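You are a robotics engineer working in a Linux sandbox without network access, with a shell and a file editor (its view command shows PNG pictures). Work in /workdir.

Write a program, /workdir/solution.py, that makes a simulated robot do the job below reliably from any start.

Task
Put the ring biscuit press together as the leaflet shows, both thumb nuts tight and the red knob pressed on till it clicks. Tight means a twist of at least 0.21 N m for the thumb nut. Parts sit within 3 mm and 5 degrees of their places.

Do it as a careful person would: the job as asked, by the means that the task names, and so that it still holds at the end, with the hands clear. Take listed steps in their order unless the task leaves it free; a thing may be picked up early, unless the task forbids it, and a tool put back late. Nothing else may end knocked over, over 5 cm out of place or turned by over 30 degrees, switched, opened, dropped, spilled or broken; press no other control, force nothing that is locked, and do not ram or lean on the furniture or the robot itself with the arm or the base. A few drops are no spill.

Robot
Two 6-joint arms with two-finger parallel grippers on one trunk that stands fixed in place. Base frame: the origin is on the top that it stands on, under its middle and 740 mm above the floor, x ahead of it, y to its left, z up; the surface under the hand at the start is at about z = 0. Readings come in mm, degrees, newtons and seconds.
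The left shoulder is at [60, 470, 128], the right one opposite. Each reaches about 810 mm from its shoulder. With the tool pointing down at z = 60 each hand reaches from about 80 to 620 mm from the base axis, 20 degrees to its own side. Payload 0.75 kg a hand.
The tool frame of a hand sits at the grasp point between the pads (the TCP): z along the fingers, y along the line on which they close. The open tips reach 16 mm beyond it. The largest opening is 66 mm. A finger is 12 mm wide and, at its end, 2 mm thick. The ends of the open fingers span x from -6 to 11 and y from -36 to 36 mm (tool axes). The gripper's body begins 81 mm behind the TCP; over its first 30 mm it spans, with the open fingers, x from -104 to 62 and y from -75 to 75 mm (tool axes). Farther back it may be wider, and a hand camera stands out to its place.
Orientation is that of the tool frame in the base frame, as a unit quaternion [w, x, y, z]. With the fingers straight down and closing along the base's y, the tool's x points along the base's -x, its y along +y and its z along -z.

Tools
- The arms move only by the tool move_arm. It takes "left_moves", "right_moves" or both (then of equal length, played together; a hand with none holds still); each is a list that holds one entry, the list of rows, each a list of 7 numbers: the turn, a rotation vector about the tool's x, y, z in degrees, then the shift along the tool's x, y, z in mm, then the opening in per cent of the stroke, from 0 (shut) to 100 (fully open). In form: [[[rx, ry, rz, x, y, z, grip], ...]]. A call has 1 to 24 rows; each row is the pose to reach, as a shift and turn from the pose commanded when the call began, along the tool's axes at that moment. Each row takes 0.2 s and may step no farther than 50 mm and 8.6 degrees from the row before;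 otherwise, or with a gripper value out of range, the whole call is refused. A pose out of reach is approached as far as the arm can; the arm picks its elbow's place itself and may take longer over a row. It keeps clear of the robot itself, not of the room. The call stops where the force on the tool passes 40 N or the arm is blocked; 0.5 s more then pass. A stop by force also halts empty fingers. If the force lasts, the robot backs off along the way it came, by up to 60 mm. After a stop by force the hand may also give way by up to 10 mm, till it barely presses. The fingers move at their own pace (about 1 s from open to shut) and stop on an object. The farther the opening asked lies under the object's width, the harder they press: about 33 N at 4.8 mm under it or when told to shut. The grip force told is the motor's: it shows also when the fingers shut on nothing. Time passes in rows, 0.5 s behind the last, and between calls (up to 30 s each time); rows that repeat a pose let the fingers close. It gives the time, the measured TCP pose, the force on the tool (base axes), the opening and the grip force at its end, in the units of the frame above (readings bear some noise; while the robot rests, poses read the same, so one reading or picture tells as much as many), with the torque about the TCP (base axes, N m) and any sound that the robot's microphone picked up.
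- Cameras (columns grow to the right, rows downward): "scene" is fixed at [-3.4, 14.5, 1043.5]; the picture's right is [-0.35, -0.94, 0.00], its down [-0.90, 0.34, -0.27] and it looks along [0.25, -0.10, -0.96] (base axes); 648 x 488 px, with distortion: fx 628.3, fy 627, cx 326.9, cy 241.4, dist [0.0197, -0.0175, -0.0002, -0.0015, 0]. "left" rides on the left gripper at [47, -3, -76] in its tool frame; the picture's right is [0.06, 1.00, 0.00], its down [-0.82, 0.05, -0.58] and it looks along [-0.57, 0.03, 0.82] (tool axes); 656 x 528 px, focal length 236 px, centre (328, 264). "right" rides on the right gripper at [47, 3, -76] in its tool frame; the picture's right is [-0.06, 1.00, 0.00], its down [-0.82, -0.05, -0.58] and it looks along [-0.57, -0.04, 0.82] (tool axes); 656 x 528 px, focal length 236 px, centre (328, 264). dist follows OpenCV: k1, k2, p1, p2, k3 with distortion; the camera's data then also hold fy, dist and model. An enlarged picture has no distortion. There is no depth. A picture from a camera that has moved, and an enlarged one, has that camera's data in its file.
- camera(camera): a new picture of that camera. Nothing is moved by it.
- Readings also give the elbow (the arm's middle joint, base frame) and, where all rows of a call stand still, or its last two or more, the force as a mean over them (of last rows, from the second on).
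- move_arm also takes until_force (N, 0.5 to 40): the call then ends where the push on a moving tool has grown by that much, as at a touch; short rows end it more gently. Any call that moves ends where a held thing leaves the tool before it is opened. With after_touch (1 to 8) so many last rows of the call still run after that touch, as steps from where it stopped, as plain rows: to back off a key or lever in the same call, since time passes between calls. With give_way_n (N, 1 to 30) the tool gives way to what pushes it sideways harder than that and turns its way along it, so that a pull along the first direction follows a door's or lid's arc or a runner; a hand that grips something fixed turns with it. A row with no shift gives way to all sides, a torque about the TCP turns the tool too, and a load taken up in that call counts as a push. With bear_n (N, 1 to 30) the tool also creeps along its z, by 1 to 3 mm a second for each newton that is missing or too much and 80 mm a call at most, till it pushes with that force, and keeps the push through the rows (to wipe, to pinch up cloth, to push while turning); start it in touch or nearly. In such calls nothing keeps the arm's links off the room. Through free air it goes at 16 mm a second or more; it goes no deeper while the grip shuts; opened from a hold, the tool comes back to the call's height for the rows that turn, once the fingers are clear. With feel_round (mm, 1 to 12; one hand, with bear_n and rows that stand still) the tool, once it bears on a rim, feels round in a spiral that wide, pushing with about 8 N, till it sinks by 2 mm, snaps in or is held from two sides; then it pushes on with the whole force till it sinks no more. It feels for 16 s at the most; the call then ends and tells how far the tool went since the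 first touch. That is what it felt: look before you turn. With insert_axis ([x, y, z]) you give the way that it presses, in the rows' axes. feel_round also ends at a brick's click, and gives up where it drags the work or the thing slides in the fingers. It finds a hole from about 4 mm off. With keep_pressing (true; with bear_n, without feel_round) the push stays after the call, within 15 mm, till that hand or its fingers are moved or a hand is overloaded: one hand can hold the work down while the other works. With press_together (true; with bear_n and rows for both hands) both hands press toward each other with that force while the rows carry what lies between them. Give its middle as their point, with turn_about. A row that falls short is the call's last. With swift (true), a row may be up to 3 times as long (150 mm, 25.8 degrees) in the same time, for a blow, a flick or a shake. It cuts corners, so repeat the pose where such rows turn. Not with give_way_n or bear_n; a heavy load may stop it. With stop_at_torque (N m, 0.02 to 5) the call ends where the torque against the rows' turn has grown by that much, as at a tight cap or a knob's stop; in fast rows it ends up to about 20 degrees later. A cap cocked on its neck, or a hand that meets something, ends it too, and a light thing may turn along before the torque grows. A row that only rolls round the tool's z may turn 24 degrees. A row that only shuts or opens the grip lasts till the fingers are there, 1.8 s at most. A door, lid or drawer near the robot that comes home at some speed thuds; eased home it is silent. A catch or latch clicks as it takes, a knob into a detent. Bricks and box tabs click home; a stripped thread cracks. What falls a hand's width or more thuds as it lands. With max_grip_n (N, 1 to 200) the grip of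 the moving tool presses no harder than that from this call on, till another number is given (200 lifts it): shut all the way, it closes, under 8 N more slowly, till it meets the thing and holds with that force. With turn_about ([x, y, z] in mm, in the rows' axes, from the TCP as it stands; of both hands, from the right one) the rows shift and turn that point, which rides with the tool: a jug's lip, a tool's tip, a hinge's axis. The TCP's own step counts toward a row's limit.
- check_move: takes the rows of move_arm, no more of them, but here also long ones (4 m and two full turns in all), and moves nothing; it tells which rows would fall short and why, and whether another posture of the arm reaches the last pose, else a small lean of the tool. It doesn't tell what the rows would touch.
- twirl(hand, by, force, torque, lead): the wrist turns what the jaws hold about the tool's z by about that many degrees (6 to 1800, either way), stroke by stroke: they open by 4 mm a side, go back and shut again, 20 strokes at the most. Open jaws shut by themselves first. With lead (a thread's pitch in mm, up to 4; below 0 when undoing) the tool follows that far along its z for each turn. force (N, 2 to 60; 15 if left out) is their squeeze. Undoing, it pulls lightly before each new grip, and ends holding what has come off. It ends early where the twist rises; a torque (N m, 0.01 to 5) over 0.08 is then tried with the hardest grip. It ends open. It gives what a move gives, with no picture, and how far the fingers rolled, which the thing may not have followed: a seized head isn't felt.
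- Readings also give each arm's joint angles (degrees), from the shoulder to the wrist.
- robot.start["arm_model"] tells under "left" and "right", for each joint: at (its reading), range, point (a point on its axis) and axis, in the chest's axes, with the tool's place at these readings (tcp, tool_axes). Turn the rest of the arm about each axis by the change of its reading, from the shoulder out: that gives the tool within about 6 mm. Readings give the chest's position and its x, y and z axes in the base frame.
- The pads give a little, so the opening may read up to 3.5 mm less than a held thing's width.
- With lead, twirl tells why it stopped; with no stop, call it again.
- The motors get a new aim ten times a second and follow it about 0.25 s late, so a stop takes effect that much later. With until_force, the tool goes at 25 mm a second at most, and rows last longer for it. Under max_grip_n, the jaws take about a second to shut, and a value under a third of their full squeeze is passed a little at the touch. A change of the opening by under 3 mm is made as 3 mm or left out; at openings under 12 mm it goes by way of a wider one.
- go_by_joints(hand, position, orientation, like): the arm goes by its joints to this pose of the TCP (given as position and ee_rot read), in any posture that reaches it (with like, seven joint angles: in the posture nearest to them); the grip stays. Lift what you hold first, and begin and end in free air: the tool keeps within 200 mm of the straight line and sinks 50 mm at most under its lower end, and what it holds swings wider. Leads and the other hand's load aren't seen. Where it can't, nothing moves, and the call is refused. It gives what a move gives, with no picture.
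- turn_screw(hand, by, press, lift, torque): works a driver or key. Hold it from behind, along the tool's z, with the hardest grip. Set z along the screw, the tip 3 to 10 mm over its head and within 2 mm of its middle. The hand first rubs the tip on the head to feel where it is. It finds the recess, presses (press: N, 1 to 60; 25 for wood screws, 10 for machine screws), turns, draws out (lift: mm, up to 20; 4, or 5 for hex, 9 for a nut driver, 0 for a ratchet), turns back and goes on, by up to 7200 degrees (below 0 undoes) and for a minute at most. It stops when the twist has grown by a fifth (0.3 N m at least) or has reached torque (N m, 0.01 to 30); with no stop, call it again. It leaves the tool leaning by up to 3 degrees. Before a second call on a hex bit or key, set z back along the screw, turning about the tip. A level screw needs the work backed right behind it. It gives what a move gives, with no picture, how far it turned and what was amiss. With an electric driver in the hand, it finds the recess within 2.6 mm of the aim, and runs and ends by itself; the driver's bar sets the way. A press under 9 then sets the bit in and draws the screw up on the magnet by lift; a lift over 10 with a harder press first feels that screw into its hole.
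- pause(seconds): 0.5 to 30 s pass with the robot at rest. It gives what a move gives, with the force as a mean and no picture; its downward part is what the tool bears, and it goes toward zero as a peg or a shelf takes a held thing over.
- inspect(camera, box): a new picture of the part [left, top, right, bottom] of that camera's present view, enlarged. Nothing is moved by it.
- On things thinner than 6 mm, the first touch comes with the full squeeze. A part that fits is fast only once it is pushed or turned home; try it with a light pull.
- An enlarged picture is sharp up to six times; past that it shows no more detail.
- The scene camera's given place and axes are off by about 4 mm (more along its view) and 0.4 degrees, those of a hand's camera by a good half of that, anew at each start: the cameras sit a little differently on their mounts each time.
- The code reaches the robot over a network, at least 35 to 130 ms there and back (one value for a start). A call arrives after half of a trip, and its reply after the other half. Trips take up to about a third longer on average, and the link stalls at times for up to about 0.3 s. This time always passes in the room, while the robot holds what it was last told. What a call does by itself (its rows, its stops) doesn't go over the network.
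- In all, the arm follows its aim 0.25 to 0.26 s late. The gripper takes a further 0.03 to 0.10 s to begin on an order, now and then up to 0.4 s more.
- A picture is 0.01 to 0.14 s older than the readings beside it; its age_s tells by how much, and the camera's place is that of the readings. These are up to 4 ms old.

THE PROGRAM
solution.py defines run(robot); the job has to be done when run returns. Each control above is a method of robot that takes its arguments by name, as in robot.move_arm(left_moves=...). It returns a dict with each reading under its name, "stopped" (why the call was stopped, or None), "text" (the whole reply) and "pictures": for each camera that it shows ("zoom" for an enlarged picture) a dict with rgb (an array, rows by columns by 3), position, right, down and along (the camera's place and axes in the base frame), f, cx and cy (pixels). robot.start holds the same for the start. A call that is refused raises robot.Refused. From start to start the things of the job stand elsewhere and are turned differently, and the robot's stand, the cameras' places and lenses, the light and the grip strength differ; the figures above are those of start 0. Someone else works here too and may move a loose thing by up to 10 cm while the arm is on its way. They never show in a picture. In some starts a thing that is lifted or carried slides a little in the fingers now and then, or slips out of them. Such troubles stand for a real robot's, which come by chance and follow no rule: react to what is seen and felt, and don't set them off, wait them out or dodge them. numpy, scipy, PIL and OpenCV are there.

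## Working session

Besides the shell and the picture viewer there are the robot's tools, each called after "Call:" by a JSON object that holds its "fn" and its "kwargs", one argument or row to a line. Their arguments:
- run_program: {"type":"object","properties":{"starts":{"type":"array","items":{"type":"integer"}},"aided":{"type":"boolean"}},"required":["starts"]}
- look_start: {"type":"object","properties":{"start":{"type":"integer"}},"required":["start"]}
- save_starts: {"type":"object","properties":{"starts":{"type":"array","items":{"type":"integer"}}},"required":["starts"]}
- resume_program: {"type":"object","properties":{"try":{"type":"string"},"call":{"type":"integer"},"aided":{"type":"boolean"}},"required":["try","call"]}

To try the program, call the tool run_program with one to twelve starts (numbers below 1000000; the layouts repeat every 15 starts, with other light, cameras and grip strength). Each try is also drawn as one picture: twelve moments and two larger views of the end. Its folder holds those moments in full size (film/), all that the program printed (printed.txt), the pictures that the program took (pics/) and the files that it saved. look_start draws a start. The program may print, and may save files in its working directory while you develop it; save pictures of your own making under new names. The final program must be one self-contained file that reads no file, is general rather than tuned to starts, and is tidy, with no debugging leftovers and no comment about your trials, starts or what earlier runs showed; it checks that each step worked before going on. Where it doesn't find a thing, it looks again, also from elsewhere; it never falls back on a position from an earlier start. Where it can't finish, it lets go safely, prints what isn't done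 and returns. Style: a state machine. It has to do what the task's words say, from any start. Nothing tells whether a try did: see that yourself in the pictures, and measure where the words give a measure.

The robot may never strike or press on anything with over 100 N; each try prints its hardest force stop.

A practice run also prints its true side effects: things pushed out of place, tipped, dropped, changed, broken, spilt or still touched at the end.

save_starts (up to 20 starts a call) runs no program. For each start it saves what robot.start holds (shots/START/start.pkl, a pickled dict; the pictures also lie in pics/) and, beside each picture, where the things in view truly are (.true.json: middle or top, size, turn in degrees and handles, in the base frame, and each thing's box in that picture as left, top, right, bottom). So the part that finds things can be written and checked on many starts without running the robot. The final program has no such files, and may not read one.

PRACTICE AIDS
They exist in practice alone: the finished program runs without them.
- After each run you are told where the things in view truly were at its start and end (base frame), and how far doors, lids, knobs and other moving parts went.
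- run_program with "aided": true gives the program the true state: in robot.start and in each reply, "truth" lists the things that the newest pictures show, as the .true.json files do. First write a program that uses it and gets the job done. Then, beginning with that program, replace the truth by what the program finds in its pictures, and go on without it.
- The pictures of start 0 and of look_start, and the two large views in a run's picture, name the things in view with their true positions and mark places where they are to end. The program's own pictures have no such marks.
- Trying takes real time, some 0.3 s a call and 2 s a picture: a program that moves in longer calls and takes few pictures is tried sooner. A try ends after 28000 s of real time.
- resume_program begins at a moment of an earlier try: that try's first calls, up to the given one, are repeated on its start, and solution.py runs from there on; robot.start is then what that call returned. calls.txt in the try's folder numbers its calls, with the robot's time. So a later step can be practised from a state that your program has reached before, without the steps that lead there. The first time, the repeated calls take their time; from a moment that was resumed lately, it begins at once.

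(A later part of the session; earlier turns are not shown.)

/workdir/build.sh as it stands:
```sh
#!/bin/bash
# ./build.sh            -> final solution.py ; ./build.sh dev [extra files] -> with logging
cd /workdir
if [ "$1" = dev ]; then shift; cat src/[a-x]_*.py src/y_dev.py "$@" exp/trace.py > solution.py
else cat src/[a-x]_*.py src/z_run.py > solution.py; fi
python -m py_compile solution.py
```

```bash
cd /workdir; cat src/h_plan.py
```

```text
# ---------------------------------------------------------------- what is in the way

ROOM_SIDE, ROOM_BACK = 568.0, 640.0
FIXTURES = [Body('post', Pose(), Shape().turned([(0, 0), (50, 0), (50, 50), (36, 50), (36, 125), (0, 125)])),
            Body('boom', Pose(about(Y, -17), 100 * Z), Shape().turned([(0, 0), (26, 0), (26, 550), (0, 550)])),
            Body('head', Pose(p=(-125, 0, 640)), Shape().turned([(0, 0), (80, 0), (80, 85), (0, 85)]))]
FIXTURES += [Body('foot', Pose(p=flat(p)), Shape().turned([(0, 0), (112, 0), (112, 88), (0, 88)]))
             for p in SHOULDERS.values()]


def arm_balls(shoulder, tools, width, held=None):
    """Centres (for each pose), radii and wanted margins of the balls that fill an arm and what it holds."""
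    hand = np.vstack([finger_balls(width), palm_balls(width)] + ([] if held is None else [filling(held)]))
    joints = chain(shoulder, joints_for(shoulder, tools))[1]
    links = [joints[:, i, None] + (joints[:, i + 1, None] - joints[:, i, None]) * np.linspace(first, 1, 6)[:, None]
             for i, first in ((1, 0.45), (2, 0.2))]
    radii = np.concatenate([hand[:, 3], [42] * 5 + [52] + [38] * 6])
    margins = np.concatenate([np.interp(hand[:, 2], [-70, 10], [8, 1.0]), [12] * 12])
    return np.concatenate([tools(hand[:, :3])] + links, 1), radii, margins


def filling(body):
    """Balls that roughly fill a body."""
    balls = []
    for solid in body.shape.solids:
        half = np.array([*np.broadcast_to(solid.size, 2), (solid.high - solid.low) / 2])
        radius = max(half.min(), 4.0)
        steps = [np.linspace(-h, h, int(2 * h / radius / 1.5) + 1 + (h > 0)) for h in np.maximum(half - radius, 0)]
        grid = np.stack(np.meshgrid(*steps), -1).reshape(-1, 3)
        if solid.round:
            grid[:, :2] *= np.minimum(1, max(half[0] - radius, 0) / (norm(grid[:, :2]) + 1e-6))[:, None]
        centres = body.pose(grid + [*solid.centre, solid.low + half[2]])
        balls.append(np.column_stack([centres, np.full(len(grid), radius)]))
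    return np.vstack(balls)


class World:
    """The stand, the parts in place on it, the loose parts and the other things on the table.
    Ghosts are parts that a closer look did not bear out."""

    def __init__(self):
        self.stand, self.placed, self.loose, self.others, self.ghosts = None, {}, [], [], []

    @property
    def press(self):
        return [self.stand, *self.placed.values()] if self.stand else []

    @property
    def bodies(self):
        return self.press + self.loose + self.others

    @property
    def back_wall(self):
        """The leaflet stands just before the wall."""
        return next((body.middle[0] + 112 for body in self.others if body.kind == 'leaflet'), ROOM_BACK)

    def distances(self, centres, skip=(), balls=None):
        """How far each point is from the table, the walls, the things and, if given, a set of balls."""
        x, y, z = np.moveaxis(centres, -1, 0)
        found = np.minimum.reduce([self.back_wall - x, ROOM_SIDE - np.abs(y), z])
        for body in self.bodies + FIXTURES:
            near = norm(centres - body.middle) < body.radius + 80
            if near.any() and not any(body is other for other in skip):
                found[near] = np.minimum(found[near], body.distance(centres[near]))
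        return found if balls is None else np.minimum(found, ball_distances(centres, balls))

    def slack(self, arm, tools, width, skip=(), balls=None, held=None):
        """For each pose the least clearance of the arm, as a share of the margin that is wanted."""
        centres, radii, margins = arm_balls(arm.shoulder, tools, width, held)
        return ((self.distances(centres, skip, balls) - radii) / margins).min(1)

    def ground(self, x, y):
        """The height of the table, a board or the stand's base at each place."""
        heights = np.zeros(TABLE_HIGH[::-1] - TABLE_LOW[::-1], np.float32)
        for body in [body for body in self.others if body.kind == 'board'] + self.press[:1]:
            base = body.shape.solids[0]
            outline = body.pose(np.array([(1, 1, 0), (1, -1, 0), (-1, -1, 0), (-1, 1, 0)]) * [*base.size - 3, 0])
            cv2.fillConvexPoly(heights, np.int32(outline[:, :2] - TABLE_LOW), round(base.high + 0.5))
        if self.stand:
            cv2.circle(heights, np.int32(self.stand.pose.p[:2] - TABLE_LOW), 30, 23, 8)
        return cv2.remap(heights, np.float32(x - TABLE_LOW[0]), np.float32(y - TABLE_LOW[1]), cv2.INTER_NEAREST)

    def free_spots(self, part):
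        """A few bare places on the table where a part is in nobody's way, best first."""
        spots = np.array([(x, y, 4.0) for x in range(90, 500, 15) for y in range(-400, 401, 15)])
        room = np.min([body.distance(spots) + 20 * (body.kind == 'board') for body in self.bodies + FIXTURES
                       if body is not part], 0)
        costs = np.maximum(part.radius + 45 - room, 0) / 5 + np.maximum(200 - norm(spots - self.stand.pose.p), 0) / 15
        costs += norm(spots - part.middle) / 150 + np.maximum(np.abs(spots[:, 1]) - 330, 0) / 20
        costs[room < part.shape.high[0] + 28] = np.inf
        chosen = []
        while np.isfinite(costs.min()) and len(chosen) < 4:
            chosen.append(flat(spots[np.argmin(costs)]))
            costs[norm(spots - chosen[-1]) < 90] = np.inf
        return chosen

    def on_stand(self, body):
        """Whether a loose part lies where the press is to be built."""
        points = self.stand.pose.local(filling(body)[:, :3])
        return np.any((np.abs(points[:, 0]) < 95) & (np.abs(points[:, 1]) < 48))


def ball_distances(points, balls):
    centres, radii = balls
    squares = np.sum(points ** 2, -1)[..., None] - 2 * points @ centres.T + np.sum(centres ** 2, -1)
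    return (np.sqrt(np.maximum(squares, 0)) - radii).min(-1)


def space_of(arm, tools=None):
    """The balls of an arm where it is, or at poses that it is to take, grown for safety."""
    centres, radii, _ = arm_balls(arm.shoulder, Pose.join([arm.pose if tools is None else tools]), OPEN, arm.held)
    index = np.arange(len(radii))
    wanted = np.flatnonzero((radii > 8) | (index < 8) | (index >= len(finger_balls(OPEN))) & (index % 3 == 0))
    return centres[:, wanted].reshape(-1, 3), np.tile(radii[wanted] + 10, len(centres))


def posture_cost(arm, tools):
    """How awkward each pose is for the arm; infinite where it is out of reach."""
    q = arm.model.joints(tools, rounds=1)
    cost = (np.maximum(55 - q[..., 2], 0) / 20) ** 2 + (np.maximum(q[..., 2] - 145, 0) / 25) ** 2
    cost += (np.maximum(35 - q[..., 4], 0) / 20) ** 2 + (np.maximum(q[..., 4] - 105, 0) / 15) ** 2
    cost += (q[..., 3] / 110) ** 2 + (q[..., 5] / 150) ** 4
    return np.where(np.all((q > JOINT_LOW) & (q < JOINT_HIGH), -1), cost, np.inf)


def crowding(slack):
    return np.where(slack > 0.3, 1.5 * np.maximum(2 - slack, 0) ** 2, np.inf)


def cheapest(costs, extra, limit=np.inf, tries=40):
    """The index and total of the least cost, where extra(index) adds a part that is slow to work out."""
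    best, least = None, limit
    for index in np.argsort(costs)[:tries]:
        if costs[index] >= least:
            break
        total = costs[index] + extra(index)
        if total < least:
            best, least = index, total
    return best, (np.inf if best is None else least)


# ---------------------------------------------------------------- routes

def by_joints(arm, start, end):
    first, last = joints_for(arm.shoulder, start), joints_for(arm.shoulder, end)
    shares = np.linspace(0, 1, int(np.abs(last - first).max() / 1.5) + 2)
    return chain(arm.shoulder, first + np.outer(shares, last - first))[0]


def route(world, arm, goal):
    """A clear path to a pose: straight out of the start, by the joints, and straight into the goal."""
    start, other = arm.pose, space_of(arm.rig.other(arm))
    width = max(arm.width, arm.opening)
    held = arm.held and arm.held.at(arm.held.pose @ Pose(p=-KINDS[arm.held.kind].slide * Z))

    def survey(tools):
        centres, radii, _ = arm_balls(arm.shoulder, tools, width, held)
        return centres, world.distances(centres, balls=other) - radii

    end_centres, end_room = survey(Pose.join([start, goal]))

    def clear(path, margin=14.0):
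        q = joints_for(arm.shoulder, path)
        low, high = np.minimum(JOINT_LOW, q[[0, -1]].min(0)) - 4, np.maximum(JOINT_HIGH, q[[0, -1]].max(0)) + 4
        if np.any((q < low) | (q > high)) or np.abs(np.diff(q, axis=0)).max() > 20:
            return False
        centres, room = survey(path[::2])
        wanted = (end_room[:, None] - 1.5 + 0.12 * norm(centres - end_centres[:, None])).min(0)
        return np.all(room >= np.minimum(wanted, margin))

    def exits(pose):
        """Ends of straight ways out of a pose, each with a cost; a narrow way costs more."""
        back = unit(flat(-pose.axis) + 1e-3 * flat(arm.shoulder - pose.p))
        shifts = [40 * Z, 90 * Z, 160 * Z, -60 * pose.axis, -130 * pose.axis, 70 * back, 130 * back + 30 * Z]
        ways = [straight(pose, pose.shifted(shift)) for shift in shifts]
        return [(pose, 0)] + [(way[-1], norm(way.p[-1] - pose.p) + 400 * (not clear(way))) for way in ways
                              if np.isfinite(posture_cost(arm, way[-1])) and clear(way, 6.0)]

    pairs = sorted(((first + norm(a.p - b.p) + last, [a, b]) for (a, first), (b, last)
                    in product(exits(start), exits(goal))), key=lambda pair: pair[0])
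    random = np.random.default_rng(0)
    trials = [stops for _, stops in pairs]
    for k in range(240):
        a, b = trials[random.integers(len(pairs))]
        middle = (joints_for(arm.shoulder, a) + joints_for(arm.shoulder, b)) / 2
        middle += [0, -12, 0, 0, 0, 0] + random.normal(size=6) * np.array([8, 8, 10, 15, 15, 20]) * (1 + k / 100)
        trials.append([a, chain(arm.shoulder, np.clip(middle, JOINT_LOW, JOINT_HIGH))[0], b])
    for stops in trials:
        legs = [by_joints(arm, a, b) for a, b in zip(stops, stops[1:])]
        if all(clear(leg) for leg in legs):
            return Pose.join([straight(start, stops[0]), *legs, straight(stops[-1], goal)])
    raise Trouble('no clear way for the %s arm' % arm.side)


# ---------------------------------------------------------------- grips

APPROACH, HOVER = 50.0, 9.0


def holds_of(name):
    """Ways to hold a part: the tool's pose in the part's frame, its lean from the part's axis, and a cost."""
    kind = KINDS[name]
    for lean in np.arange(-45, 46, 7.5) if kind.plate else np.arange(-172.5, 180, 7.5):
        R = tool_rotation(0, lean)
        for rank, place in enumerate(kind.holds):
            if kind.plate:
                point = [place, 0, 4.3 + (finger_balls(0)[:8, :3] - PAD).dot(-R[2]).max()]
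                yield Pose(R, point - R @ PAD), lean, (place / 14) ** 2 + (lean / 40) ** 2
            else:
                for short in (0, 3) if 50 < abs(lean) < 130 else (0,):
                    cost = 0.4 * rank + ((abs(lean) - 33) / 45) ** 2 + short / 4
                    yield Pose(R, Z * place - R @ (PAD + Z * short)), lean, cost


def spun(body):
    """The poses in which a part looks the same as it does now."""
    kind, pose = KINDS[body.kind], body.pose
    if not kind.plate:
        pose = Pose(about(Z, heading(pose.axis)) @ about(Y, angle(pose.axis, Z)), pose.p)
    poses = [pose]
    if kind.reversible:
        poses.append(pose @ Pose().turned(about(Y, 180), body.centre))
    return Pose.join([each @ Pose(about(Z, TURNS[::12] if kind.plate else TURNS)) for each in poses])


class Goal:
    """Poses in which a part may be let go, how far above them it comes in, and how far it may fall at most."""

    def __init__(self, poses, rise, lean=(-180, 180), fall=0.0, seat=False):
        self.poses, self.lean, self.fall, self.seat = poses, lean, fall, seat
        self.heights = np.linspace(0, rise, int(rise / (5 if fall else 20)) + 2)


def seat_goal(world, step):
    name, side = step
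    kind = KINDS[name]
    poses = world.stand.pose @ Pose(about(Z, TURNS[::12] if kind.plate else TURNS), (side * POST_X, 0, kind.seat))
    return Goal(poses, kind.gates[0] + HOVER, kind.lean, kind.fall, seat=True)


def table_goals(world, part):
    """Goals on the table, those first that leave the part upright."""
    sketch = sketch_of(part.kind)
    for tilt in KINDS[part.kind].rests:
        R = np.concatenate([about(Z, TURNS) @ about(Y, tilt) @ about(Z, spin) for spin in ((0, 180) if tilt else (0,))])
        for spot in world.free_spots(part):
            yield Goal(sketch.rested(Pose(R, spot - R @ part.centre), world)[0], 40.0)


class Grip:
    """A plan: the tool's pose at the pick, the part's pose in the tool, and where the part goes."""

    def __init__(self, arm, part, pick, in_hand, goal, target, cost):
        self.arm, self.part, self.pick, self.in_hand = arm, part, pick, in_hand
        self.goal, self.target, self.cost = goal, target, cost


def gape(name, spare):
    return min(KINDS[name].width + spare, OPEN)


def way_in(tools, goal):
    """How far back along the fingers the hand comes in from outside the posts."""
    under = np.maximum(POST_TOP - tools.p[..., 2] - goal.heights[-1], 0) * goal.seat
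    return np.minimum(under, 45 / (norm(flat(tools.axis)) + 0.01))


def put_costs(arm, goal, hold):
    tools = goal.poses @ hold
    tops = tools.shifted(Z * goal.heights[-1])
    passed = Pose.join([tools, tops, tops.shifted(-way_in(tools, goal)[:, None] * tools.axis)])
    return posture_cost(arm, passed).reshape(3, -1).mean(0)


def put_crowding(world, arm, part, goal, target, hold):
    """The cost of what is near the hand as it brings a part, lets go and leaves; and how far the part has to fall."""
    width, tool = gape(part.kind, 8), target @ hold
    costs = crowding(world.slack(arm, tool.shifted(np.outer(goal.heights, Z)), width, [part]))
    totals = np.maximum.accumulate(costs[::-1])[::-1] + goal.heights / 10
    totals[goal.heights > goal.fall] = np.inf
    lowest = np.argmin(totals)
    if not goal.fall and np.isfinite(totals[lowest]):
        backs = tool.shifted(np.outer(np.linspace(15, max(way_in(tool, goal), 45), 5), -tool.axis))
        leaving = world.slack(arm, backs, width, [part])
        coming = world.slack(arm, backs.shifted(Z * goal.heights[-1]), width, [part], held=part.at(hold.inv()))
        totals[lowest] += crowding(np.minimum(leaving, coming)).max() / 2
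    return totals[lowest], goal.heights[lowest]


def pick_crowding(world, arm, part, tool):
    shifts = np.vstack([np.outer([0, 15, 30, APPROACH], -tool.axis), np.outer([20, APPROACH], Z)])
    return crowding(world.slack(arm, tool.shifted(shifts), gape(part.kind, 16), [part])).max()


def blindness(world, arm, part, tool):
    """The cost of other things hiding a part from the hand's camera as it comes."""
    eye, points = tool(arm.mount.p - APPROACH * Z), part.pose(sketch_of(part.kind).inner)
    hidden = np.logical_or.reduce([body.blocks(points, eye) for body in world.bodies if body is not part])
    return 3 * ramp(hidden.mean(), 0.25, 0.8)


def plan_put(world, arm, part, goal, hold, limit=np.inf):
    """The best of a goal's poses for a part that is held in a certain way, and its cost; or None."""
    index, cost = cheapest(put_costs(arm, goal, hold),
                           lambda i: put_crowding(world, arm, part, goal, goal.poses[i], hold)[0], limit)
    return None if index is None else (goal.poses[index], cost)


def plan_grip(world, arms, part, goal, shunned=()):
    """The best way for one of the arms to take a part and bring it to a goal, or None."""
    kind, poses, options = KINDS[part.kind], spun(part), []
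    bare, palm, fingers = part.at(Pose()), palm_balls(kind.width), finger_balls(kind.width + 3)
    arms = [arm for arm in arms if norm(part.middle - arm.shoulder) < 760]
    for hold, lean, cost in holds_of(part.kind):
        if not goal.lean[0] <= lean <= goal.lean[1] or np.min(bare.distance(hold(palm[:, :3])) - palm[:, 3]) < 5 \
                or np.min(bare.distance(hold(fingers[:, :3])) - fingers[:, 3]) < 0:
            continue
        picks = poses @ hold
        picks = picks[picks.axis[:, 2] < -0.2]
        for arm in arms if len(picks) else ():
            passed = Pose.join([picks.shifted(shift) for shift in (0 * Z, -APPROACH * picks.axis, APPROACH * Z)])
            costs = cost + posture_cost(arm, passed).reshape(3, -1).mean(0) + 3 * picks.R[:, 2, 1] ** 2
            costs += max(-np.sign(arm.shoulder[1]) * part.middle[1], 0) / 40
            costs += sum(2.0 * (picks.gap(failed)[1] < 25) for failed in shunned)
            if np.isfinite(costs.min()):
                options.append((costs.min(), put_costs(arm, goal, hold).min(), arm, hold, picks, costs))
    best = None
    for least_pick, least_put, arm, hold, picks, costs in sorted(options, key=lambda option: option[0] + option[1]):
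        limit = best.cost if best else np.inf
        if least_pick + least_put >= limit:
            break
        index, cost = cheapest(costs, lambda i: sum(rate(world, arm, part, picks[i])
                                                    for rate in (pick_crowding, blindness)), limit - least_put)
        put = None if index is None else plan_put(world, arm, part, goal, hold, limit - cost)
        if put:
            best = Grip(arm, part, picks[index], hold.inv(), goal, put[0], cost + put[1])
    return best


def plan_aside(world, arms, part, goal=None, shunned=()):
    """A way to put a part down elsewhere: if a goal is given, so that it can be brought there next,
    or else stands more upright than now."""
    spare, start = None, part.pose
    for aside in table_goals(world, part):
        grip = plan_grip(world, arms, part, aside, shunned)
        if grip and goal:
            part.pose = grip.target
            onward = plan_grip(world, arms, part, goal)
            part.pose = start
            if not onward:
                spare = spare or (grip if angle(grip.target.axis, Z) < angle(start.axis, Z) - 30 else None)
                continue
        if grip:
            return grip
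    return spare


class Turning:
    """A way to turn a nut: the hand swings clockwise about the post, from a first azimuth through an arc."""
    GAPE, DRAWN_BACK = 38.0, Pose(p=-27 * Z)

    def __init__(self, arm, point, lean, first=0.0, arc=0.0):
        self.arm, self.point, self.lean, self.first, self.arc = arm, point, lean, first, arc

    def tools(self, turn, drop=0.0):
        R = tool_rotation(self.first - turn, self.lean)
        return Pose(R, self.point - np.multiply.outer(drop, Z) - R @ PAD)


def plan_turning(world, arms, nut, point):
    """A long and easy swing of a hand about a nut, with the pads at a point."""
    options, turns = [], np.arange(0, 720, 7.5)
    for arm, lean in product(arms, (0, 5, 10, 15, 19, 23, 27, 33)):
        tools = Turning(arm, point, lean).tools(turns)
        slack = world.slack(arm, tools, Turning.GAPE, [nut])
        costs = posture_cost(arm, tools) + 8 * np.maximum(1.3 - slack, 0) ** 2
        fine = (costs < 6) & np.isfinite(posture_cost(arm, tools @ Turning.DRAWN_BACK))
        fine[1:] &= np.abs(np.diff(joints_for(arm.shoulder, tools), axis=0)).max(1) < 15
        for first, steps in product(range(48), range(5, 33)):
            swept = slice(first, first + steps + 1)
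            if fine[swept].all():
                options.append((costs[swept].mean() + 0.15 * costs[swept].max() + lean / 12 + 50 / steps,
                                Turning(arm, point, lean, -turns[first], 7.5 * steps)))
    if not options:
        raise Trouble('no way to turn the nut')
    return min(options, key=lambda option: option[0])[1]


def plan_push(world, arms, knob, top):
    """An arm and a pose for pushing down on the knob with the shut fingertips."""
    turns, tilts = [part.ravel() for part in np.meshgrid(TURNS, np.arange(0, 46, 5.0))]
    R = tool_rotation(turns, tilts)
    tools, options = Pose(R, top - R @ TIP), []
    for arm in arms:
        costs = np.maximum(posture_cost(arm, tools.shifted(25 * Z)), posture_cost(arm, tools)) + (tilts / 25) ** 2
        index, cost = cheapest(costs + norm(arm.pose.p - top) / 300,
                               lambda i: crowding(world.slack(arm, tools[i:i + 1], 0, [knob]))[0])
        if index is not None:
            options.append((cost, arm, tools[index]))
    if not options:
        raise Trouble('no way to push on the knob')
    return min(options, key=lambda option: option[0])[1:]


def plan_look(world, arm, point, distance, cost_of, balls):
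    """A pose from which the hand's camera sees a point beside the fingers; cost_of rates the lines of sight."""
    sight = about(Y, -13) @ Z
    turns, tilts, spans = [part.ravel() for part in np.meshgrid(TURNS, np.arange(-15, 76, 10.0), [1, 1.25])]
    R = tool_rotation(turns, tilts)
    tools = Pose(R, point - apply(R, arm.mount.p + np.outer(spans * distance, sight)))
    costs = posture_cost(arm, tools) + cost_of(R @ sight) + 2 * (spans - 1) + norm(tools.p - arm.pose.p) / 600

    def near(i):
        return crowding(world.slack(arm, tools[i:i + 1], OPEN, balls=balls) / 2.5)[0] \
            + 20 * (world.distances(tools[i](PAD[None]))[0] < 35)

    index, _ = cheapest(costs, near, tries=200)
    if index is None:
        raise Trouble('no place to look from')
    return tools[index]
```

```bash
cd /workdir; sed -n 298,345p src/x_job.py; cat exp/t_y2.py; cat exp/t_y3.py; cat exp/ck.py
```

```text
            arm.line(grip.pick.shifted(-APPROACH * grip.pick.axis))
            raise Trouble('the fingers did not close on the %s' % part.kind)
        planned = arm.pose.inv() @ grip.pick
        arm.held = part.at((planned @ grip.in_hand).shifted(-Y * planned(PAD)[1]))
        world.loose.remove(part)
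        if part.kind == 'sleeve' and abs(part.pose.axis[2]) > 0.99 and 48 < part.middle[2] < 56:
            world.others.append(Body('peg', Pose(p=flat(part.middle) + 6 * Z)))
        return self.lift

    def lift(self):
        """Lift the part straight up, off the posts if it is on them."""
        arm, load = self.arm, self.arm.load
        kind, height = KINDS[load.kind], APPROACH
        if self.world.on_stand(load) and load.pose.p[2] > kind.seat - 5:
            height = max(height, kind.seat + kind.gates[0] + HOVER - load.pose.p[2])
        if arm.line(arm.pose.shifted(Z * height)) or not arm.holding:
            raise Trouble('the %s did not come up' % load.kind)
        return self.check_hold

    def check_hold(self):
        """See how the part sits in the fingers before it is carried."""
        self.see_load()
        self.attempts = 0
        return self.carry

    def see_load(self, views=None):
        """Fit the held part in pictures. It may have slid down between the pads, or swung about them."""
        arm, others = self.arm, self.world.bodies
        views = views or [self.rig.snap(arm, np.vstack([corners(arm.load), corners(arm.load) - 20 * Z]), 15)]
        tool, across, load = arm.pose, arm.pose.R[:, 1], arm.load
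        pads = tool([(3, side * arm.width / 2, z) for side in (1, -1) for z in (-8, 3, 14)])
        slides = [Pose(p=slide * (across * across[2] - Z)) for slide in range(7, 50, 7)]
        slides = [slide for slide in slides if load.moved(slide).distance(pads).min() < 7]
        fit = locate(views, [load], others, within(2.5, 5), tool(PAD))
        fit = relocate(views, load, others, within((4, 2, 4), (3, 7, 3), tool.R), slides, fit)
        swings = [Pose().turned(about(across, turn), tool(PAD)) for turn in range(-135, 136, 15)]
        to_end = load.pose.local(tool(PAD))[2] + 4 - load.shape.high[2]
        for slide in (0, to_end) if KINDS[load.kind].slide else (0,):
            if fit.score < 0.55:
                guesses = [swung @ Pose(p=slide * load.pose.axis) for swung in swings]
                fit = relocate(views, load, others, within((7, 2, 7), (4, 9, 4), tool.R), guesses, fit)
        if fit.score < 0.36:
            raise Trouble('the %s is not seen in the hand' % load.kind)
        arm.held = load.moved(tool.inv() @ fit.motion)

    # ------------------------------------------------------------ states: putting it in place

    def tool_for(self, height, offset=0 * Z):
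exec(open('/workdir/exp/t_stock.py').read().split("if __name__")[0])
run='031_start99'; j=load(run,'021'); w=j.world; V=views('/workdir/runs/'+run)
w.loose=[b for b in w.loose if b.kind in('knob','cup')]
for v in V:
    for b in candidates(v,'yoke',w,None,np.inf):
        f=Find(v,b,w,refine([v],[b],w.bodies,within((4,4,3),5),b.middle,spreads=(2.5,1.5,1)))
        print(v.who,describe(b),'yaw %.0f'%heading(b.pose.R[:,0]),'->',describe(f.body),'q %.2f g %.1f'%(f.quality,f.gain))
v=V[1]; cv2.imwrite('/workdir/view/p.png',np.hstack([v.rgb[:,:,::-1],np.dstack([v.paints['white']]*3)])[:520])
print(v.rgb[200,520],v.rgb[140,680])
exec(open('/workdir/exp/ck.py').read())
j=load('031_start93','045'); w=j.world; y=[b for b in w.loose if b.kind=='yoke'][0]; goal=seat_goal(w,('yoke',0))
g=plan_grip(w,j.rig.arms,y,goal); print('as found',g and g.cost)
w.loose=[y]; w.others=[b for b in w.others if b.kind=='leaflet']
for kind in ('yoke',):
  for holds in ((0,-8,8,-16,16),(0,-8,8,-16,16,-30,30,-45,45)):
    KINDS[kind].holds=holds
    for turn in (0,30,60):
        out=[]
        for r in (180,170,160,150,140):
            y.pose=Pose(about(Z,-50+90+turn),flat(SHOULDERS['left'])+r*level(-50))
            if FIXTURES[-2].distance(y.pose(sketch_of(kind).rims)).min()<-3: break
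            g=plan_grip(w,j.rig.arms,y,goal); a=plan_grip(w,j.rig.arms,y,next(table_goals(w,y)))
            out.append('%d: %s/%s'%(r,g and '%.1f'%g.cost,a and '%.1f at %.0f lean %.0f'%(a.cost,a.in_hand.local(PAD)[0],angle(a.pick.axis,-Z))))
        print(len(holds),turn,out,flush=True)
import sys,os,types,time,glob,pickle
os.makedirs('/tmp/ck',exist_ok=True); os.chdir('/tmp/ck')
mod=types.ModuleType('sol'); sys.modules['sol']=mod; G=mod.__dict__
exec(compile(open('/workdir/solution.py').read(),'/workdir/solution.py','exec'),G)
globals().update({k:v for k,v in G.items() if not k.startswith('__')})
DEV['robot']=None
def load(run,name): return Loader(open(sorted(glob.glob('/workdir/runs/%s/ck_%s*.pkl'%(run,name)))[0],'rb')).load()
def worst(world,arm,tool,width,skip=(),held=None,balls=None):
    c,r,m=arm_balls(arm.shoulder,Pose.join([tool]),width,held); s=((world.distances(c,skip,balls)-r)/m)[0]; i=np.argmin(s)
    b=min([b for b in world.bodies+FIXTURES if not any(b is o for o in skip)],key=lambda b:b.distance(c[0,i]))
    return 'slack %.2f room %.1f ball %s r%.0f at %s near %s %.1f'%(s[i],s[i]*m[i],tool.local(c[0,i]).round(),r[i],c[0,i].round(),b.kind,b.distance(c[0,i])-r[i])
```

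```bash
cd /workdir; cat exp/mock.py; cat exp/mkworlds.py; cat exp/t_stock.py; cat src/y_dev.py
```

```text
# kinematic dry run with faked vision: python exp/mock.py LAYOUT...
import sys,os,pickle,json,time,glob,types
D='/tmp/mock%s'%os.environ.get('MOCKD','')
os.makedirs(D,exist_ok=True); os.chdir(D)
for f in glob.glob('*'): os.remove(f)
mod=types.ModuleType('sol'); sys.modules['sol']=mod; G=mod.__dict__
exec(compile(open('/workdir/solution.py').read(),'/workdir/solution.py','exec'),G)
globals().update({k:G[k] for k in('np','Pose','rot','rotvec','Rotation','quaternion_matrix','camera_pose','KINDS','Fit','norm','joints_for','SHOULDERS','Body','Z','DEV','Job')})
class Mock:
    class Refused(Exception): pass
    def __init__(s,n):
        s.start=pickle.load(open(f'/workdir/shots/{n}/start.pkl','rb'))
        s.t=0; s.pics=0; s.n=n
        if os.path.exists(f'/workdir/worlds/{n}.pkl'): s.B=[Body(k,Pose(R,p)) for k,R,p in pickle.load(open(f'/workdir/worlds/{n}.pkl','rb'))]
        else:
            T=[]
            for c in('scene','left','right'):
                for t in json.load(open(f'/workdir/shots/{n}/pics/000_{c}.true.json'))['things']:
                    if t['name'] in G['NAMES'] and not any(t['centre']==u['centre'] for u in T): T.append(t)
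            s.B=[G['truth_body'](t) for t in T]
        s.P={h:Pose(quaternion_matrix(s.start[h+'_ee_rot']),s.start[h+'_position']) for h in('left','right')}; s.w={h:66. for h in s.P}
        s.M={h:s.P[h].inv()@camera_pose(s.start['pictures'][h]) for h in s.P}
    def reply(s):
        r=dict(stopped=None,text='',clock=s.t); job=DEV['job']
        for h,P in s.P.items():
            q=Rotation.from_matrix(P.R).as_quat(); r.update({h+'_position':list(P.p),h+'_ee_rot':[q[3],*q[:3]],h+'_grip_width':s.w[h],h+'_force':[0,0,0],h+'_joint angles':[0]*7,h+'_ft_torque':[0,0,0.3*(DEV['state']=='tighten')]})
        if DEV['state']=='press_knob': r['heard']='snap'
        return r
    def move_arm(s,left_moves=None,right_moves=None,swift=False,**kw):
        for h,m in(('left',left_moves),('right',right_moves)):
            if not m: continue
            rows=m[0]; assert 1<=len(rows)<=24; last=Pose(); k=3 if swift else 1
            for r in rows:
                T=Pose(rot(r[:3]),r[3:6]); d,a=last.gap(T); last=T
                assert d<=50*k and a<=8.6*k,(d,a)
            s.P[h]=s.P[h]@last; w=rows[-1][6]*0.66; job=DEV['job']
            s.w[h]=w if w>0 else 27 if DEV['state'] in('spin','tighten') else KINDS[job.grip.part.kind].width
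            s.t+=0.2*len(rows)+0.6
        return s.reply()
    def go_by_joints(s,**kw): G['log']('GO_BY_JOINTS'); return s.reply()
    def inspect(s,camera,box):
        p=dict(s.start['pictures'][camera]); s.pics+=1
        if camera!='scene':
            C=s.P[camera]@s.M[camera]; p.update(position=C.p,right=C.R[:,0],down=C.R[:,1],along=C.R[:,2])
        return dict(pictures=dict(zoom=p))
fake=lambda views,bodies,*a,**k:Fit(Pose(),0.8,300,np.eye(6)*0.1,bodies[0].middle)
G['locate']=G['refine']=fake; G['Arm'].PLAY=np.full(6,1e-3)
G['relocate']=lambda v,b,o,d,g,e:e
G['weigh']=lambda views,body,*a,**k:types.SimpleNamespace(body=body,quality=0.9,gain=3)
G['CHECKPOINTS']=('choose',)
def find_stand(self,views):
    self.world.stand=self.world.stand or [b for b in m.B if b.kind=='stand'][0]; return True
def take_stock(self,views):
    if not self.world.others:
        self.world.loose=[b for b in m.B if b.kind in KINDS]; self.world.others=[b for b in m.B if b.kind in('board','leaflet')]; G['against_truth'](self.world)
Job.find_stand=find_stand; Job.take_stock=take_stock
_init=Job.__init__
def init(self,r): DEV['job']=self; _init(self,r)
Job.__init__=init
if os.environ.get('MOCKX'): exec(open(os.environ['MOCKX']).read(),G)
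for n in sys.argv[1:]:
    m=Mock(int(n)); t=time.process_time(); DEV.update(calls=0); G['log']('START',n); G['run'](m); print('start',n,'sim %.0f pics %d calls %d cpu %.0f'%(m.t,m.pics,DEV['calls'],time.process_time()-t),'done',len(DEV['job'].done),flush=True)
import sys; sys.path.insert(0,'/workdir/exp')
from ck import *
import json
for n in range(15):
    T=[]
    for d in glob.glob('/workdir/runs/01[78]_start%d'%(n+15)):
        if os.path.exists(d+'/truth.pkl'):
            T=[t for k,v in pickle.load(open(d+'/truth.pkl','rb')).items() if k for t in v]
    for c in('scene','left','right'):
        T+=[t for t in json.load(open(f'/workdir/shots/{n}/pics/000_{c}.true.json'))['things'] if t['name'] in NAMES]
    U=[]
    for t in T:
        if not any(NAMES[u['name']]==NAMES[t['name']] and norm(np.subtract(u['centre'],t['centre']))<15 for u in U): U.append(t)
    det=[Body(k,Pose(R,p)) for k,R,p in pickle.load(open(f'/workdir/worlds_det/{n}.pkl','rb'))] if os.path.exists(f'/workdir/worlds_det/{n}.pkl') else []
    B=[truth_body(t) for t in U]; notes=[]
    for b,t in zip(B,U):
        tl=t.get('tilt',0)
        if b.kind not in KINDS or tl<2: continue
        rev=KINDS[b.kind].reversible
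        m=[d for d in det if d.kind==b.kind and norm(flat(d.middle-t['centre']))<27 and (abs(angle(d.pose.axis,Z)-tl)<12 or rev and abs(180-angle(d.pose.axis,Z)-tl)<12)]
        if m: R=m[0].pose.R
        elif tl>170: R=about(Y,tl)
        else:
            opts=[about(Z,a)@about(Y,tl)@about(Z,-a)@b.pose.R for a in TURNS]
            def pen(R):
                c=b.at(Pose(R,t['centre']-R@b.centre)); pts=c.pose(sketch_of(b.kind).rims)
                ds=[o.distance(pts).min() for o in B if o is not b]
                return sum(max(-d,0) for d in ds)+(0.3*min(abs(o.distance(pts).min()) for o in B if o.kind=='leaflet') if 30<tl<60 and any(o.kind=='leaflet' for o in B) and b.kind in('barrel','plunger') else 0)
            R=min(opts,key=pen); notes.append('guess %s %d'%(b.kind,tl))
        b.pose=Pose(R,t['centre']-R@b.centre)
    miss=[k for k,c in STOCK if sum(b.kind==k for b in B)!=c]
    print(n,notes,'missing',miss,[ (b.kind,t['tilt']) for b,t in zip(B,U) if t.get('tilt',0)>3])
    pickle.dump([(b.kind,b.pose.R,b.pose.p) for b in B],open(f'/workdir/worlds/{n}.pkl','wb'))
# first survey of saved runs -> worlds2/, compared with truth
exec(open('/workdir/exp/fits.py').read())
import json,re
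os.makedirs('/workdir/worlds2',exist_ok=True)
def truths(n):
    t=sum([(lambda t:t['things'] if isinstance(t,dict) else t)(json.load(open(f))) for f in glob.glob(f'/workdir/shots/{n%15}/pics/*.true.json')],[])
    return [x for x in t if x['name'] in NAMES]
def views(r):
    fs=sorted(glob.glob(r+'/stock_*.pkl'))[:3]
    return [unbare(pickle.load(open(f,'rb'))) for f in fs]
if __name__=='__main__':
  for r in sys.argv[1:]:
    r=glob.glob('/workdir/runs/0*_start'+r)[-1] if '_' not in r else '/workdir/runs/'+r
    n=int(r.split('start')[1]); V=views(r); T=truths(n); t0=time.process_time()
    if len(V)<3: continue
    w=World(); f=find(V[:1],'stand',w); w.stand=f.grounded(w)
    j=Job.__new__(Job); j.world=w; G['_take_stock'](j,V)
    ts=[x for x in T if 'stand' in x['name']]; off=flat(w.stand.middle-ts[0]['centre']) if ts else 0*Z
    out=[]
    for b in w.bodies[0:]:
        if b.kind=='stand': continue
        t=min([x for x in T if NAMES[x['name']]==b.kind],key=lambda t:norm(t['centre']-b.middle),default=None)
        if t is None: out.append(describe(b)+' ?'); continue
        e=norm(b.middle-off-t['centre']); tl,tt=angle(b.pose.axis,Z),t.get('tilt',0)
        if b.kind in KINDS and KINDS[b.kind].reversible: tl,tt=min(tl,180-tl),min(tt,180-tt)
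        if e>11 or abs(tl-tt)>12 or b.kind=='leaflet': out.append('%s e%.0f t%.0f/%.0f'%(b.kind,e,tl,tt))
    print(n,n%15,'%.0fs'%(time.process_time()-t0),out,'missing',[k for k,_ in STOCK if j.missing(k)],flush=True)
    pickle.dump([(b.kind,b.pose.R,b.pose.p) for b in w.bodies],open('/workdir/worlds2/%s.pkl'%os.path.basename(r),'wb'))
# ---------------------------------------------------------------- DEV ONLY
import pickle, time, os, sys, traceback, functools, base64, zlib
np.set_printoptions(precision=2, suppress=True, linewidth=200)
DEV = dict(n=0, calls=0, clock=0.0, t0=time.time(), truth=None, state='')
NAMES = {'press stand': 'stand', 'catch dish': 'dish', 'wide yoke': 'yoke', 'die cup': 'cup', 'ring die': 'die', 'dough barrel': 'barrel', 'plunger': 'plunger',
         'spacer sleeve': 'sleeve', 'narrow bridge': 'bridge', 'thumb nut': 'nut', 'palm knob': 'knob', 'draining board': 'board', 'peg board': 'board', 'press leaflet': 'leaflet'}
def log(*a):
    with open('log.txt', 'a') as f: print('[%d %.0fs %.0f]' % (DEV['calls'], DEV['clock'], time.time() - DEV['t0']), *a, file=f)
_call = Rig.call
def call(self, name, **kw):
    r = _call(self, name, **kw); DEV['calls'] += 1
    if 'clock' in r: DEV['clock'] = r['clock']
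    if r.get('truth'): DEV['truth'] = r['truth']
    if name != 'inspect':
        with open('moves.txt', 'a') as f: print(DEV['calls'], DEV['state'], {k: v for k, v in kw.items() if 'moves' not in k}, [len(v[0]) for k, v in kw.items() if 'moves' in k], r['text'].replace('\n', ' | '), file=f)
        if r['stopped']: log('STOPPED', r['stopped'])
        for k in r:
            if 'sound' in k or 'heard' in k:
                if r[k]: log('SOUND', k, r[k])
    return r
Rig.call = call
_send = Arm.send
def send(self, commands, *a, **kw):
    q0, s0, t0 = self.q.copy(), joints_for(self.shoulder, self.sent), DEV['clock']
    s = _send(self, commands, *a, **kw)
    with open('ctl.pkl', 'ab') as f: pickle.dump(dict(side=self.side, q0=q0, s0=s0, rows=joints_for(self.shoulder, commands), q=self.q.copy(), F=self.force, T=self.torque, t0=t0, t=DEV['clock'], stopped=s, held=self.held and self.held.kind, state=DEV['state'], kw=kw, lag=self.lag.copy()), f)
    return s
Arm.send = send
_follow = Arm.follow
def follow(self, rows, *a, **kw):
    s = _follow(self, rows, *a, **kw); T = rows[-1]
    log('   move', self.side[0], len(rows), 'to', T(PAD), 'err', self.pose(PAD) - T(PAD), rotvec(self.pose.R @ T.R.T), 'F', self.force, 'w %.1f' % self.width)
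    return s
Arm.follow = follow
_snap = Rig.snap
def snap(self, arm, *a, **kw):
    DEV['truth'] = None
    v = _snap(self, arm, *a, **kw); DEV['n'] += 1; v.tag = DEV['n']; v.who = arm.side if arm else 'scene'
    T = DEV['truth']; T = T['things'] if isinstance(T, dict) else T or []
    for t in T: DEV.setdefault('known', {}).setdefault(NAMES.get(t['name']), []).append((DEV['calls'], t))
    return v
Rig.snap = snap
def overlay(view, bodies, others):
    im = (255 * (view.rgb[:, :, ::-1] / 255.) ** 0.75).astype(np.uint8).copy()
    for u in view.outline(bodies, others, step=7)[1]: cv2.circle(im, (int(u[0] * 16), int(u[1] * 16)), 14, (255, 0, 255), -1, cv2.LINE_AA, 4)
    return im
def bare(v):
    return dict(jpg=cv2.imencode('.jpg', v.rgb, [cv2.IMWRITE_JPEG_QUALITY, 98, cv2.IMWRITE_JPEG_SAMPLING_FACTOR, cv2.IMWRITE_JPEG_SAMPLING_FACTOR_444])[1], valid=cv2.imencode('.png', v.valid)[1], R=v.camera.R, p=v.camera.p, f=v.f, c=v.centre, screens=[(s.pose.R, s.pose.p, s.shape.hull.points) if isinstance(s, Body) else (s.centres, s.radii) for s in v.screens if not any(s is b for b in FIXTURES)], tag=v.tag, who=v.who)
_locate = locate
def locate(views, bodies, others=(), *a, **kw):
    f = _locate(views, bodies, others, *a, **kw)
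    if not views or not hasattr(views[0], 'tag') or DEV.get('quiet'): return f
    moved = [b.moved(f.motion) for b in bodies]; c = f.pivot if f.pivot is not None else bodies[0].middle
    name = 'f%03d_%s_%s' % (views[0].tag, DEV['state'], bodies[0].kind)
    log('  fit', name, [v.who for v in views], 'score %.2f n %d' % (f.score, f.count), 'shift', f.motion(c) - c, 'turn', rotvec(f.motion.R), 'sd', None if f.doubt is None else np.sqrt(np.diag(f.doubt)))
    T = [t for n, t in DEV.get('known', {}).get(bodies[0].kind, []) if n > DEV['calls'] - len(views) - 1]
    if T and bodies[0].kind != 'stand':
        t = min(T, key=lambda t: norm(t['centre'] - moved[0].middle)); log('      truth', t['centre'], 'tilt', t['tilt'], 'yaw', t['yaw'], 'mine-truth', moved[0].middle - t['centre'], 'tilt %.1f' % angle(moved[0].pose.axis, Z))
    cv2.imwrite(name + '.jpg', np.hstack([cv2.resize(overlay(v, moved, others), (int(v.rgb.shape[1] * 528 / v.rgb.shape[0]), 528)) for v in views]))
    pk = lambda B: [(b.kind, b.pose.R, b.pose.p) for b in B if b.kind in SHAPES]
    pickle.dump(dict(views=[bare(v) for v in views], bodies=pk(bodies), others=pk(others), a=a, kw=kw, motion=(f.motion.R, f.motion.p), score=f.score), open(name + '.pkl', 'wb'))
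    return f
_learn = ArmModel.learn
def learn(self, q, fit):
    T = fit.motion.inv() @ self.true(q)
    with open('model.pkl', 'ab') as f: pickle.dump((self.shoulder, q, T.R, T.p, fit.pivot, fit.doubt), f)
    _learn(self, q, fit)
ArmModel.learn = learn
def truth_body(t):
    k = NAMES[t['name']]; b = Body(k, Pose()); R = about(Z, t['yaw'] + (90 if k == 'leaflet' else 0))
    if k in ('stand', 'board', 'leaflet'): return b.at(Pose(R, [*t['centre'][:2], 0]))
    return b.at(Pose(R, np.array(t['centre']) - R @ b.centre))
class Saver(pickle.Pickler):
    def persistent_id(self, o):
        if o is DEV.get('robot'): return ('robot',)
        if isinstance(o, type) and o.__name__ in globals() and globals()[o.__name__] is o and o.__name__ != 'Rotation': return ('class', o.__name__)
        if isinstance(o, (Shape, Hull)):
            for k, s in SHAPES.items():
                if o is s: return ('shape', k)
class Loader(pickle.Unpickler):
    def persistent_load(self, i): return DEV['robot'] if i[0] == 'robot' else globals()[i[1]] if i[0] == 'class' else SHAPES[i[1]]
def describe(b):
    return '%s %s tilt %.0f' % (b.kind, b.middle.round(), angle(b.pose.axis, Z))
def against_truth(world):
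    out = []
    for b in world.bodies:
        T = [t for n, t in DEV.get('known', {}).get(b.kind, [])]
        t = min(T, key=lambda t: norm(t['centre'] - b.middle), default=None)
        out.append(describe(b) + ('' if t is None or b.kind not in KINDS else ' (e%.0f t%.0f)' % (norm(t['centre'] - b.middle), t.get('tilt', 0))))
    log('  world:', '; '.join(out))
_take_stock = Job.take_stock
def take_stock(self, views):
    _take_stock(self, views); against_truth(self.world)
    for v in views:
        if not hasattr(v, 'tag'): continue
        im = v.rgb[:, :, ::-1].copy()
        for b in self.world.bodies:
            for u in v.outline([b], [o for o in self.world.bodies if o is not b], 4)[1]: cv2.circle(im, (int(u[0]), int(u[1])), 1 + im.shape[1] // 1000, (255, 0, 255), -1)
        cv2.imwrite('stock_%03d_%s.jpg' % (v.tag, v.who), im)
        pickle.dump(bare(v), open('stock_%03d_%s.pkl' % (v.tag, v.who), 'wb'))
Job.take_stock = take_stock
def quietly(fn):
    def w(*a, **kw):
        DEV['quiet'] = DEV.get('quiet', 0) + 1
        try: return fn(*a, **kw)
        finally: DEV['quiet'] -= 1
    return w
_find, _weigh = quietly(find), weigh
def find(views, kind, *a, **kw):
    f = _find(views, kind, *a, **kw)
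    log('  find', kind, None if f is None else '%s q %.2f g %.1f %s' % (describe(f.body), f.quality, f.gain, getattr(f.view, 'who', '')))
    return f
def weigh(views, body, *a, **kw):
    f = (_weigh if len(views) == 1 else quietly(_weigh))(views, body, *a, **kw)
    if not DEV.get('quiet'): log('  weigh', describe(f.body), 'q %.2f g %.1f' % (f.quality, f.gain))
    return f
def traced(name):
    fn = getattr(Job, name)
    @functools.wraps(fn)
    def w(self, *a):
        DEV['state'] = name; log('STATE', name, self.step)
        if name in CHECKPOINTS:
            with open('ck_%03d_%s.pkl' % (DEV['calls'], name), 'wb') as f: Saver(f).dump(self)
        try: r = fn(self, *a)
        except Trouble as e: log('TROUBLE', name, e); raise
        except Exception: log('FAULT', traceback.format_exc()); raise
        if name == 'choose' and r == self.reach:
            g = self.grip; put = g.target @ g.in_hand.inv()
            log('  plan', describe(g.part), g.arm.side, 'seat' if g.goal.seat else 'ASIDE tilt %.0f' % angle(g.target.axis, Z), 'cost %.1f' % g.cost, 'pad', g.in_hand.local(PAD), 'lean %.0f' % angle(g.in_hand.axis, -Z), 'pick q', joints_for(g.arm.shoulder, g.pick).round(), 'put q', joints_for(g.arm.shoulder, put).round(), 'at', g.target.p)
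        if name in ('align', 'check_hold') and self.arm.held: log('  in hand: pad', self.arm.held.pose.local(PAD), 'axis', self.arm.held.pose.axis)
        if name in ('verify',) and self.step in self.world.placed: b = self.world.placed[self.step]; log('  placed', self.world.stand.pose.local(b.pose.p), 'tilt %.1f' % angle(b.pose.axis, Z))
        if name == 'reach_nut': t = self.turning; log('  turning', t.arm.side, 'lean', t.lean, 'first', t.first, 'arc', t.arc)
        if name in ('spin', 'tighten'): log('  turned', self.turned[self.step], 'twist %.2f' % self.twist(), np.array(self.twists))
        return r
    setattr(Job, name, w)
_pass_gate = Job.pass_gate
def pass_gate(self, gate, offset):
    r = _pass_gate(self, gate, offset); log('  gate', gate, 'offset', offset, 'height %.1f' % self.height(), r); return r
Job.pass_gate = pass_gate
```

```bash
cd /workdir; export OMP_NUM_THREADS=1 OPENBLAS_NUM_THREADS=1; ./build.sh dev; time python exp/t_y2.py; ls runs/031_start99 | head -40
```

```text
scene yoke [ 340. -519.    5.] tilt 0 yaw 102 -> yoke [ 340. -519.    5.] tilt 3 q 0.19 g -0.8
scene yoke [ 272. -195.   13.] tilt 3 yaw -88 -> yoke [ 272. -195.   13.] tilt 5 q 0.17 g -0.9
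scene yoke [ 433. -515.    7.] tilt 2 yaw -104 -> yoke [ 434. -514.    7.] tilt 2 q 0.22 g -0.5
scene yoke [ 388. -449.    6.] tilt 1 yaw -154 -> yoke [ 388. -449.    6.] tilt 1 q 0.16 g -1.0
scene yoke [ 392. -532.    5.] tilt 0 yaw -7 -> yoke [ 393. -531.    5.] tilt 1 q 0.19 g -0.8
scene yoke [ 399. -582.    6.] tilt 1 yaw 138 -> yoke [ 399. -582.    6.] tilt 1 q 0.17 g -1.0
scene yoke [ 296. -227.   15.] tilt 2 yaw 93 -> yoke [ 295. -227.   15.] tilt 2 q 0.12 g -1.2
left yoke [256. 351.  13.] tilt 0 yaw 43 -> yoke [256. 350.  12.] tilt 1 q 0.83 g 2.6
left yoke [ 295. -226.   14.] tilt 1 yaw 94 -> yoke [ 295. -226.   14.] tilt 1 q 0.37 g 0.6
left yoke [ 442. -534.    5.] tilt 0 yaw 98 -> yoke [ 440. -535.    5.] tilt 0 q 0.29 g 0.1
left yoke [ 286. -118.   48.] tilt 27 yaw -86 -> yoke [ 285. -118.   48.] tilt 27 q 0.58 g 0.3
left yoke [ 355. -499.    8.] tilt 2 yaw 128 -> yoke [ 355. -499.    8.] tilt 1 q 0.26 g -0.2
left yoke [ 408. -580.    6.] tilt 1 yaw 141 -> yoke [ 407. -581.    6.] tilt 3 q 0.28 g 0.0
left yoke [ 337. -207.   14.] tilt 0 yaw 139 -> yoke [ 337. -206.   13.] tilt 2 q 0.29 g 0.1
right yoke [255. 356.  13.] tilt 2 yaw 41 -> yoke [254. 355.  12.] tilt 1 q 0.75 g 1.3
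right yoke [278. 384.  13.] tilt 5 yaw 60 -> yoke [279. 383.  11.] tilt 8 q 0.39 g 0.4
right yoke [261. 270.  41.] tilt 27 yaw 124 -> yoke [261. 270.  41.] tilt 27 q 0.35 g -0.6
right yoke [226. 257.  44.] tilt 29 yaw 112 -> yoke [226. 257.  44.] tilt 28 q 0.39 g -0.5
right yoke [299. 315.  37.] tilt 23 yaw 110 -> yoke [299. 315.  37.] tilt 24 q 0.38 g -0.4
right yoke [611. 298.   7.] tilt 1 yaw 58 -> yoke [611. 298.   7.] tilt 1 q 0.00 g 0.0
right yoke [332. 368.  15.] tilt 7 yaw 149 -> yoke [332. 367.  15.] tilt 6 q 0.17 g -0.7
[110  85  59] [247 246 255]
calls.txt
ck_002_survey.pkl
ck_021_choose.pkl
ck_031_carry.pkl
ck_033_align.pkl
ck_044_choose.pkl
ctl.pkl
f002_survey_stand.jpg
f002_survey_stand.pkl
f003_survey_stand.jpg
f003_survey_stand.pkl
f005_inspect_part_dish.jpg
f005_inspect_part_dish.pkl
f006_check_hold_dish.jpg
f006_check_hold_dish.pkl
f007_align_dish.jpg
f007_align_dish.pkl
f007_align_stand.jpg
f007_align_stand.pkl
f008_align_stand.jpg
f008_align_stand.pkl
f009_verify_dish.jpg
f009_verify_dish.pkl
f009_verify_stand.jpg
f009_verify_stand.pkl
f010_verify_stand.jpg
f010_verify_stand.pkl
film
film.png
log.txt
model.pkl
moves.txt
pics
printed.txt
solution.py
stock_001_scene.jpg
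stock_001_scene.pkl
stock_002_left.jpg
stock_002_left.pkl
stock_003_right.jpg
real	0m6.933s
user	0m6.394s
sys	0m0.815s
```

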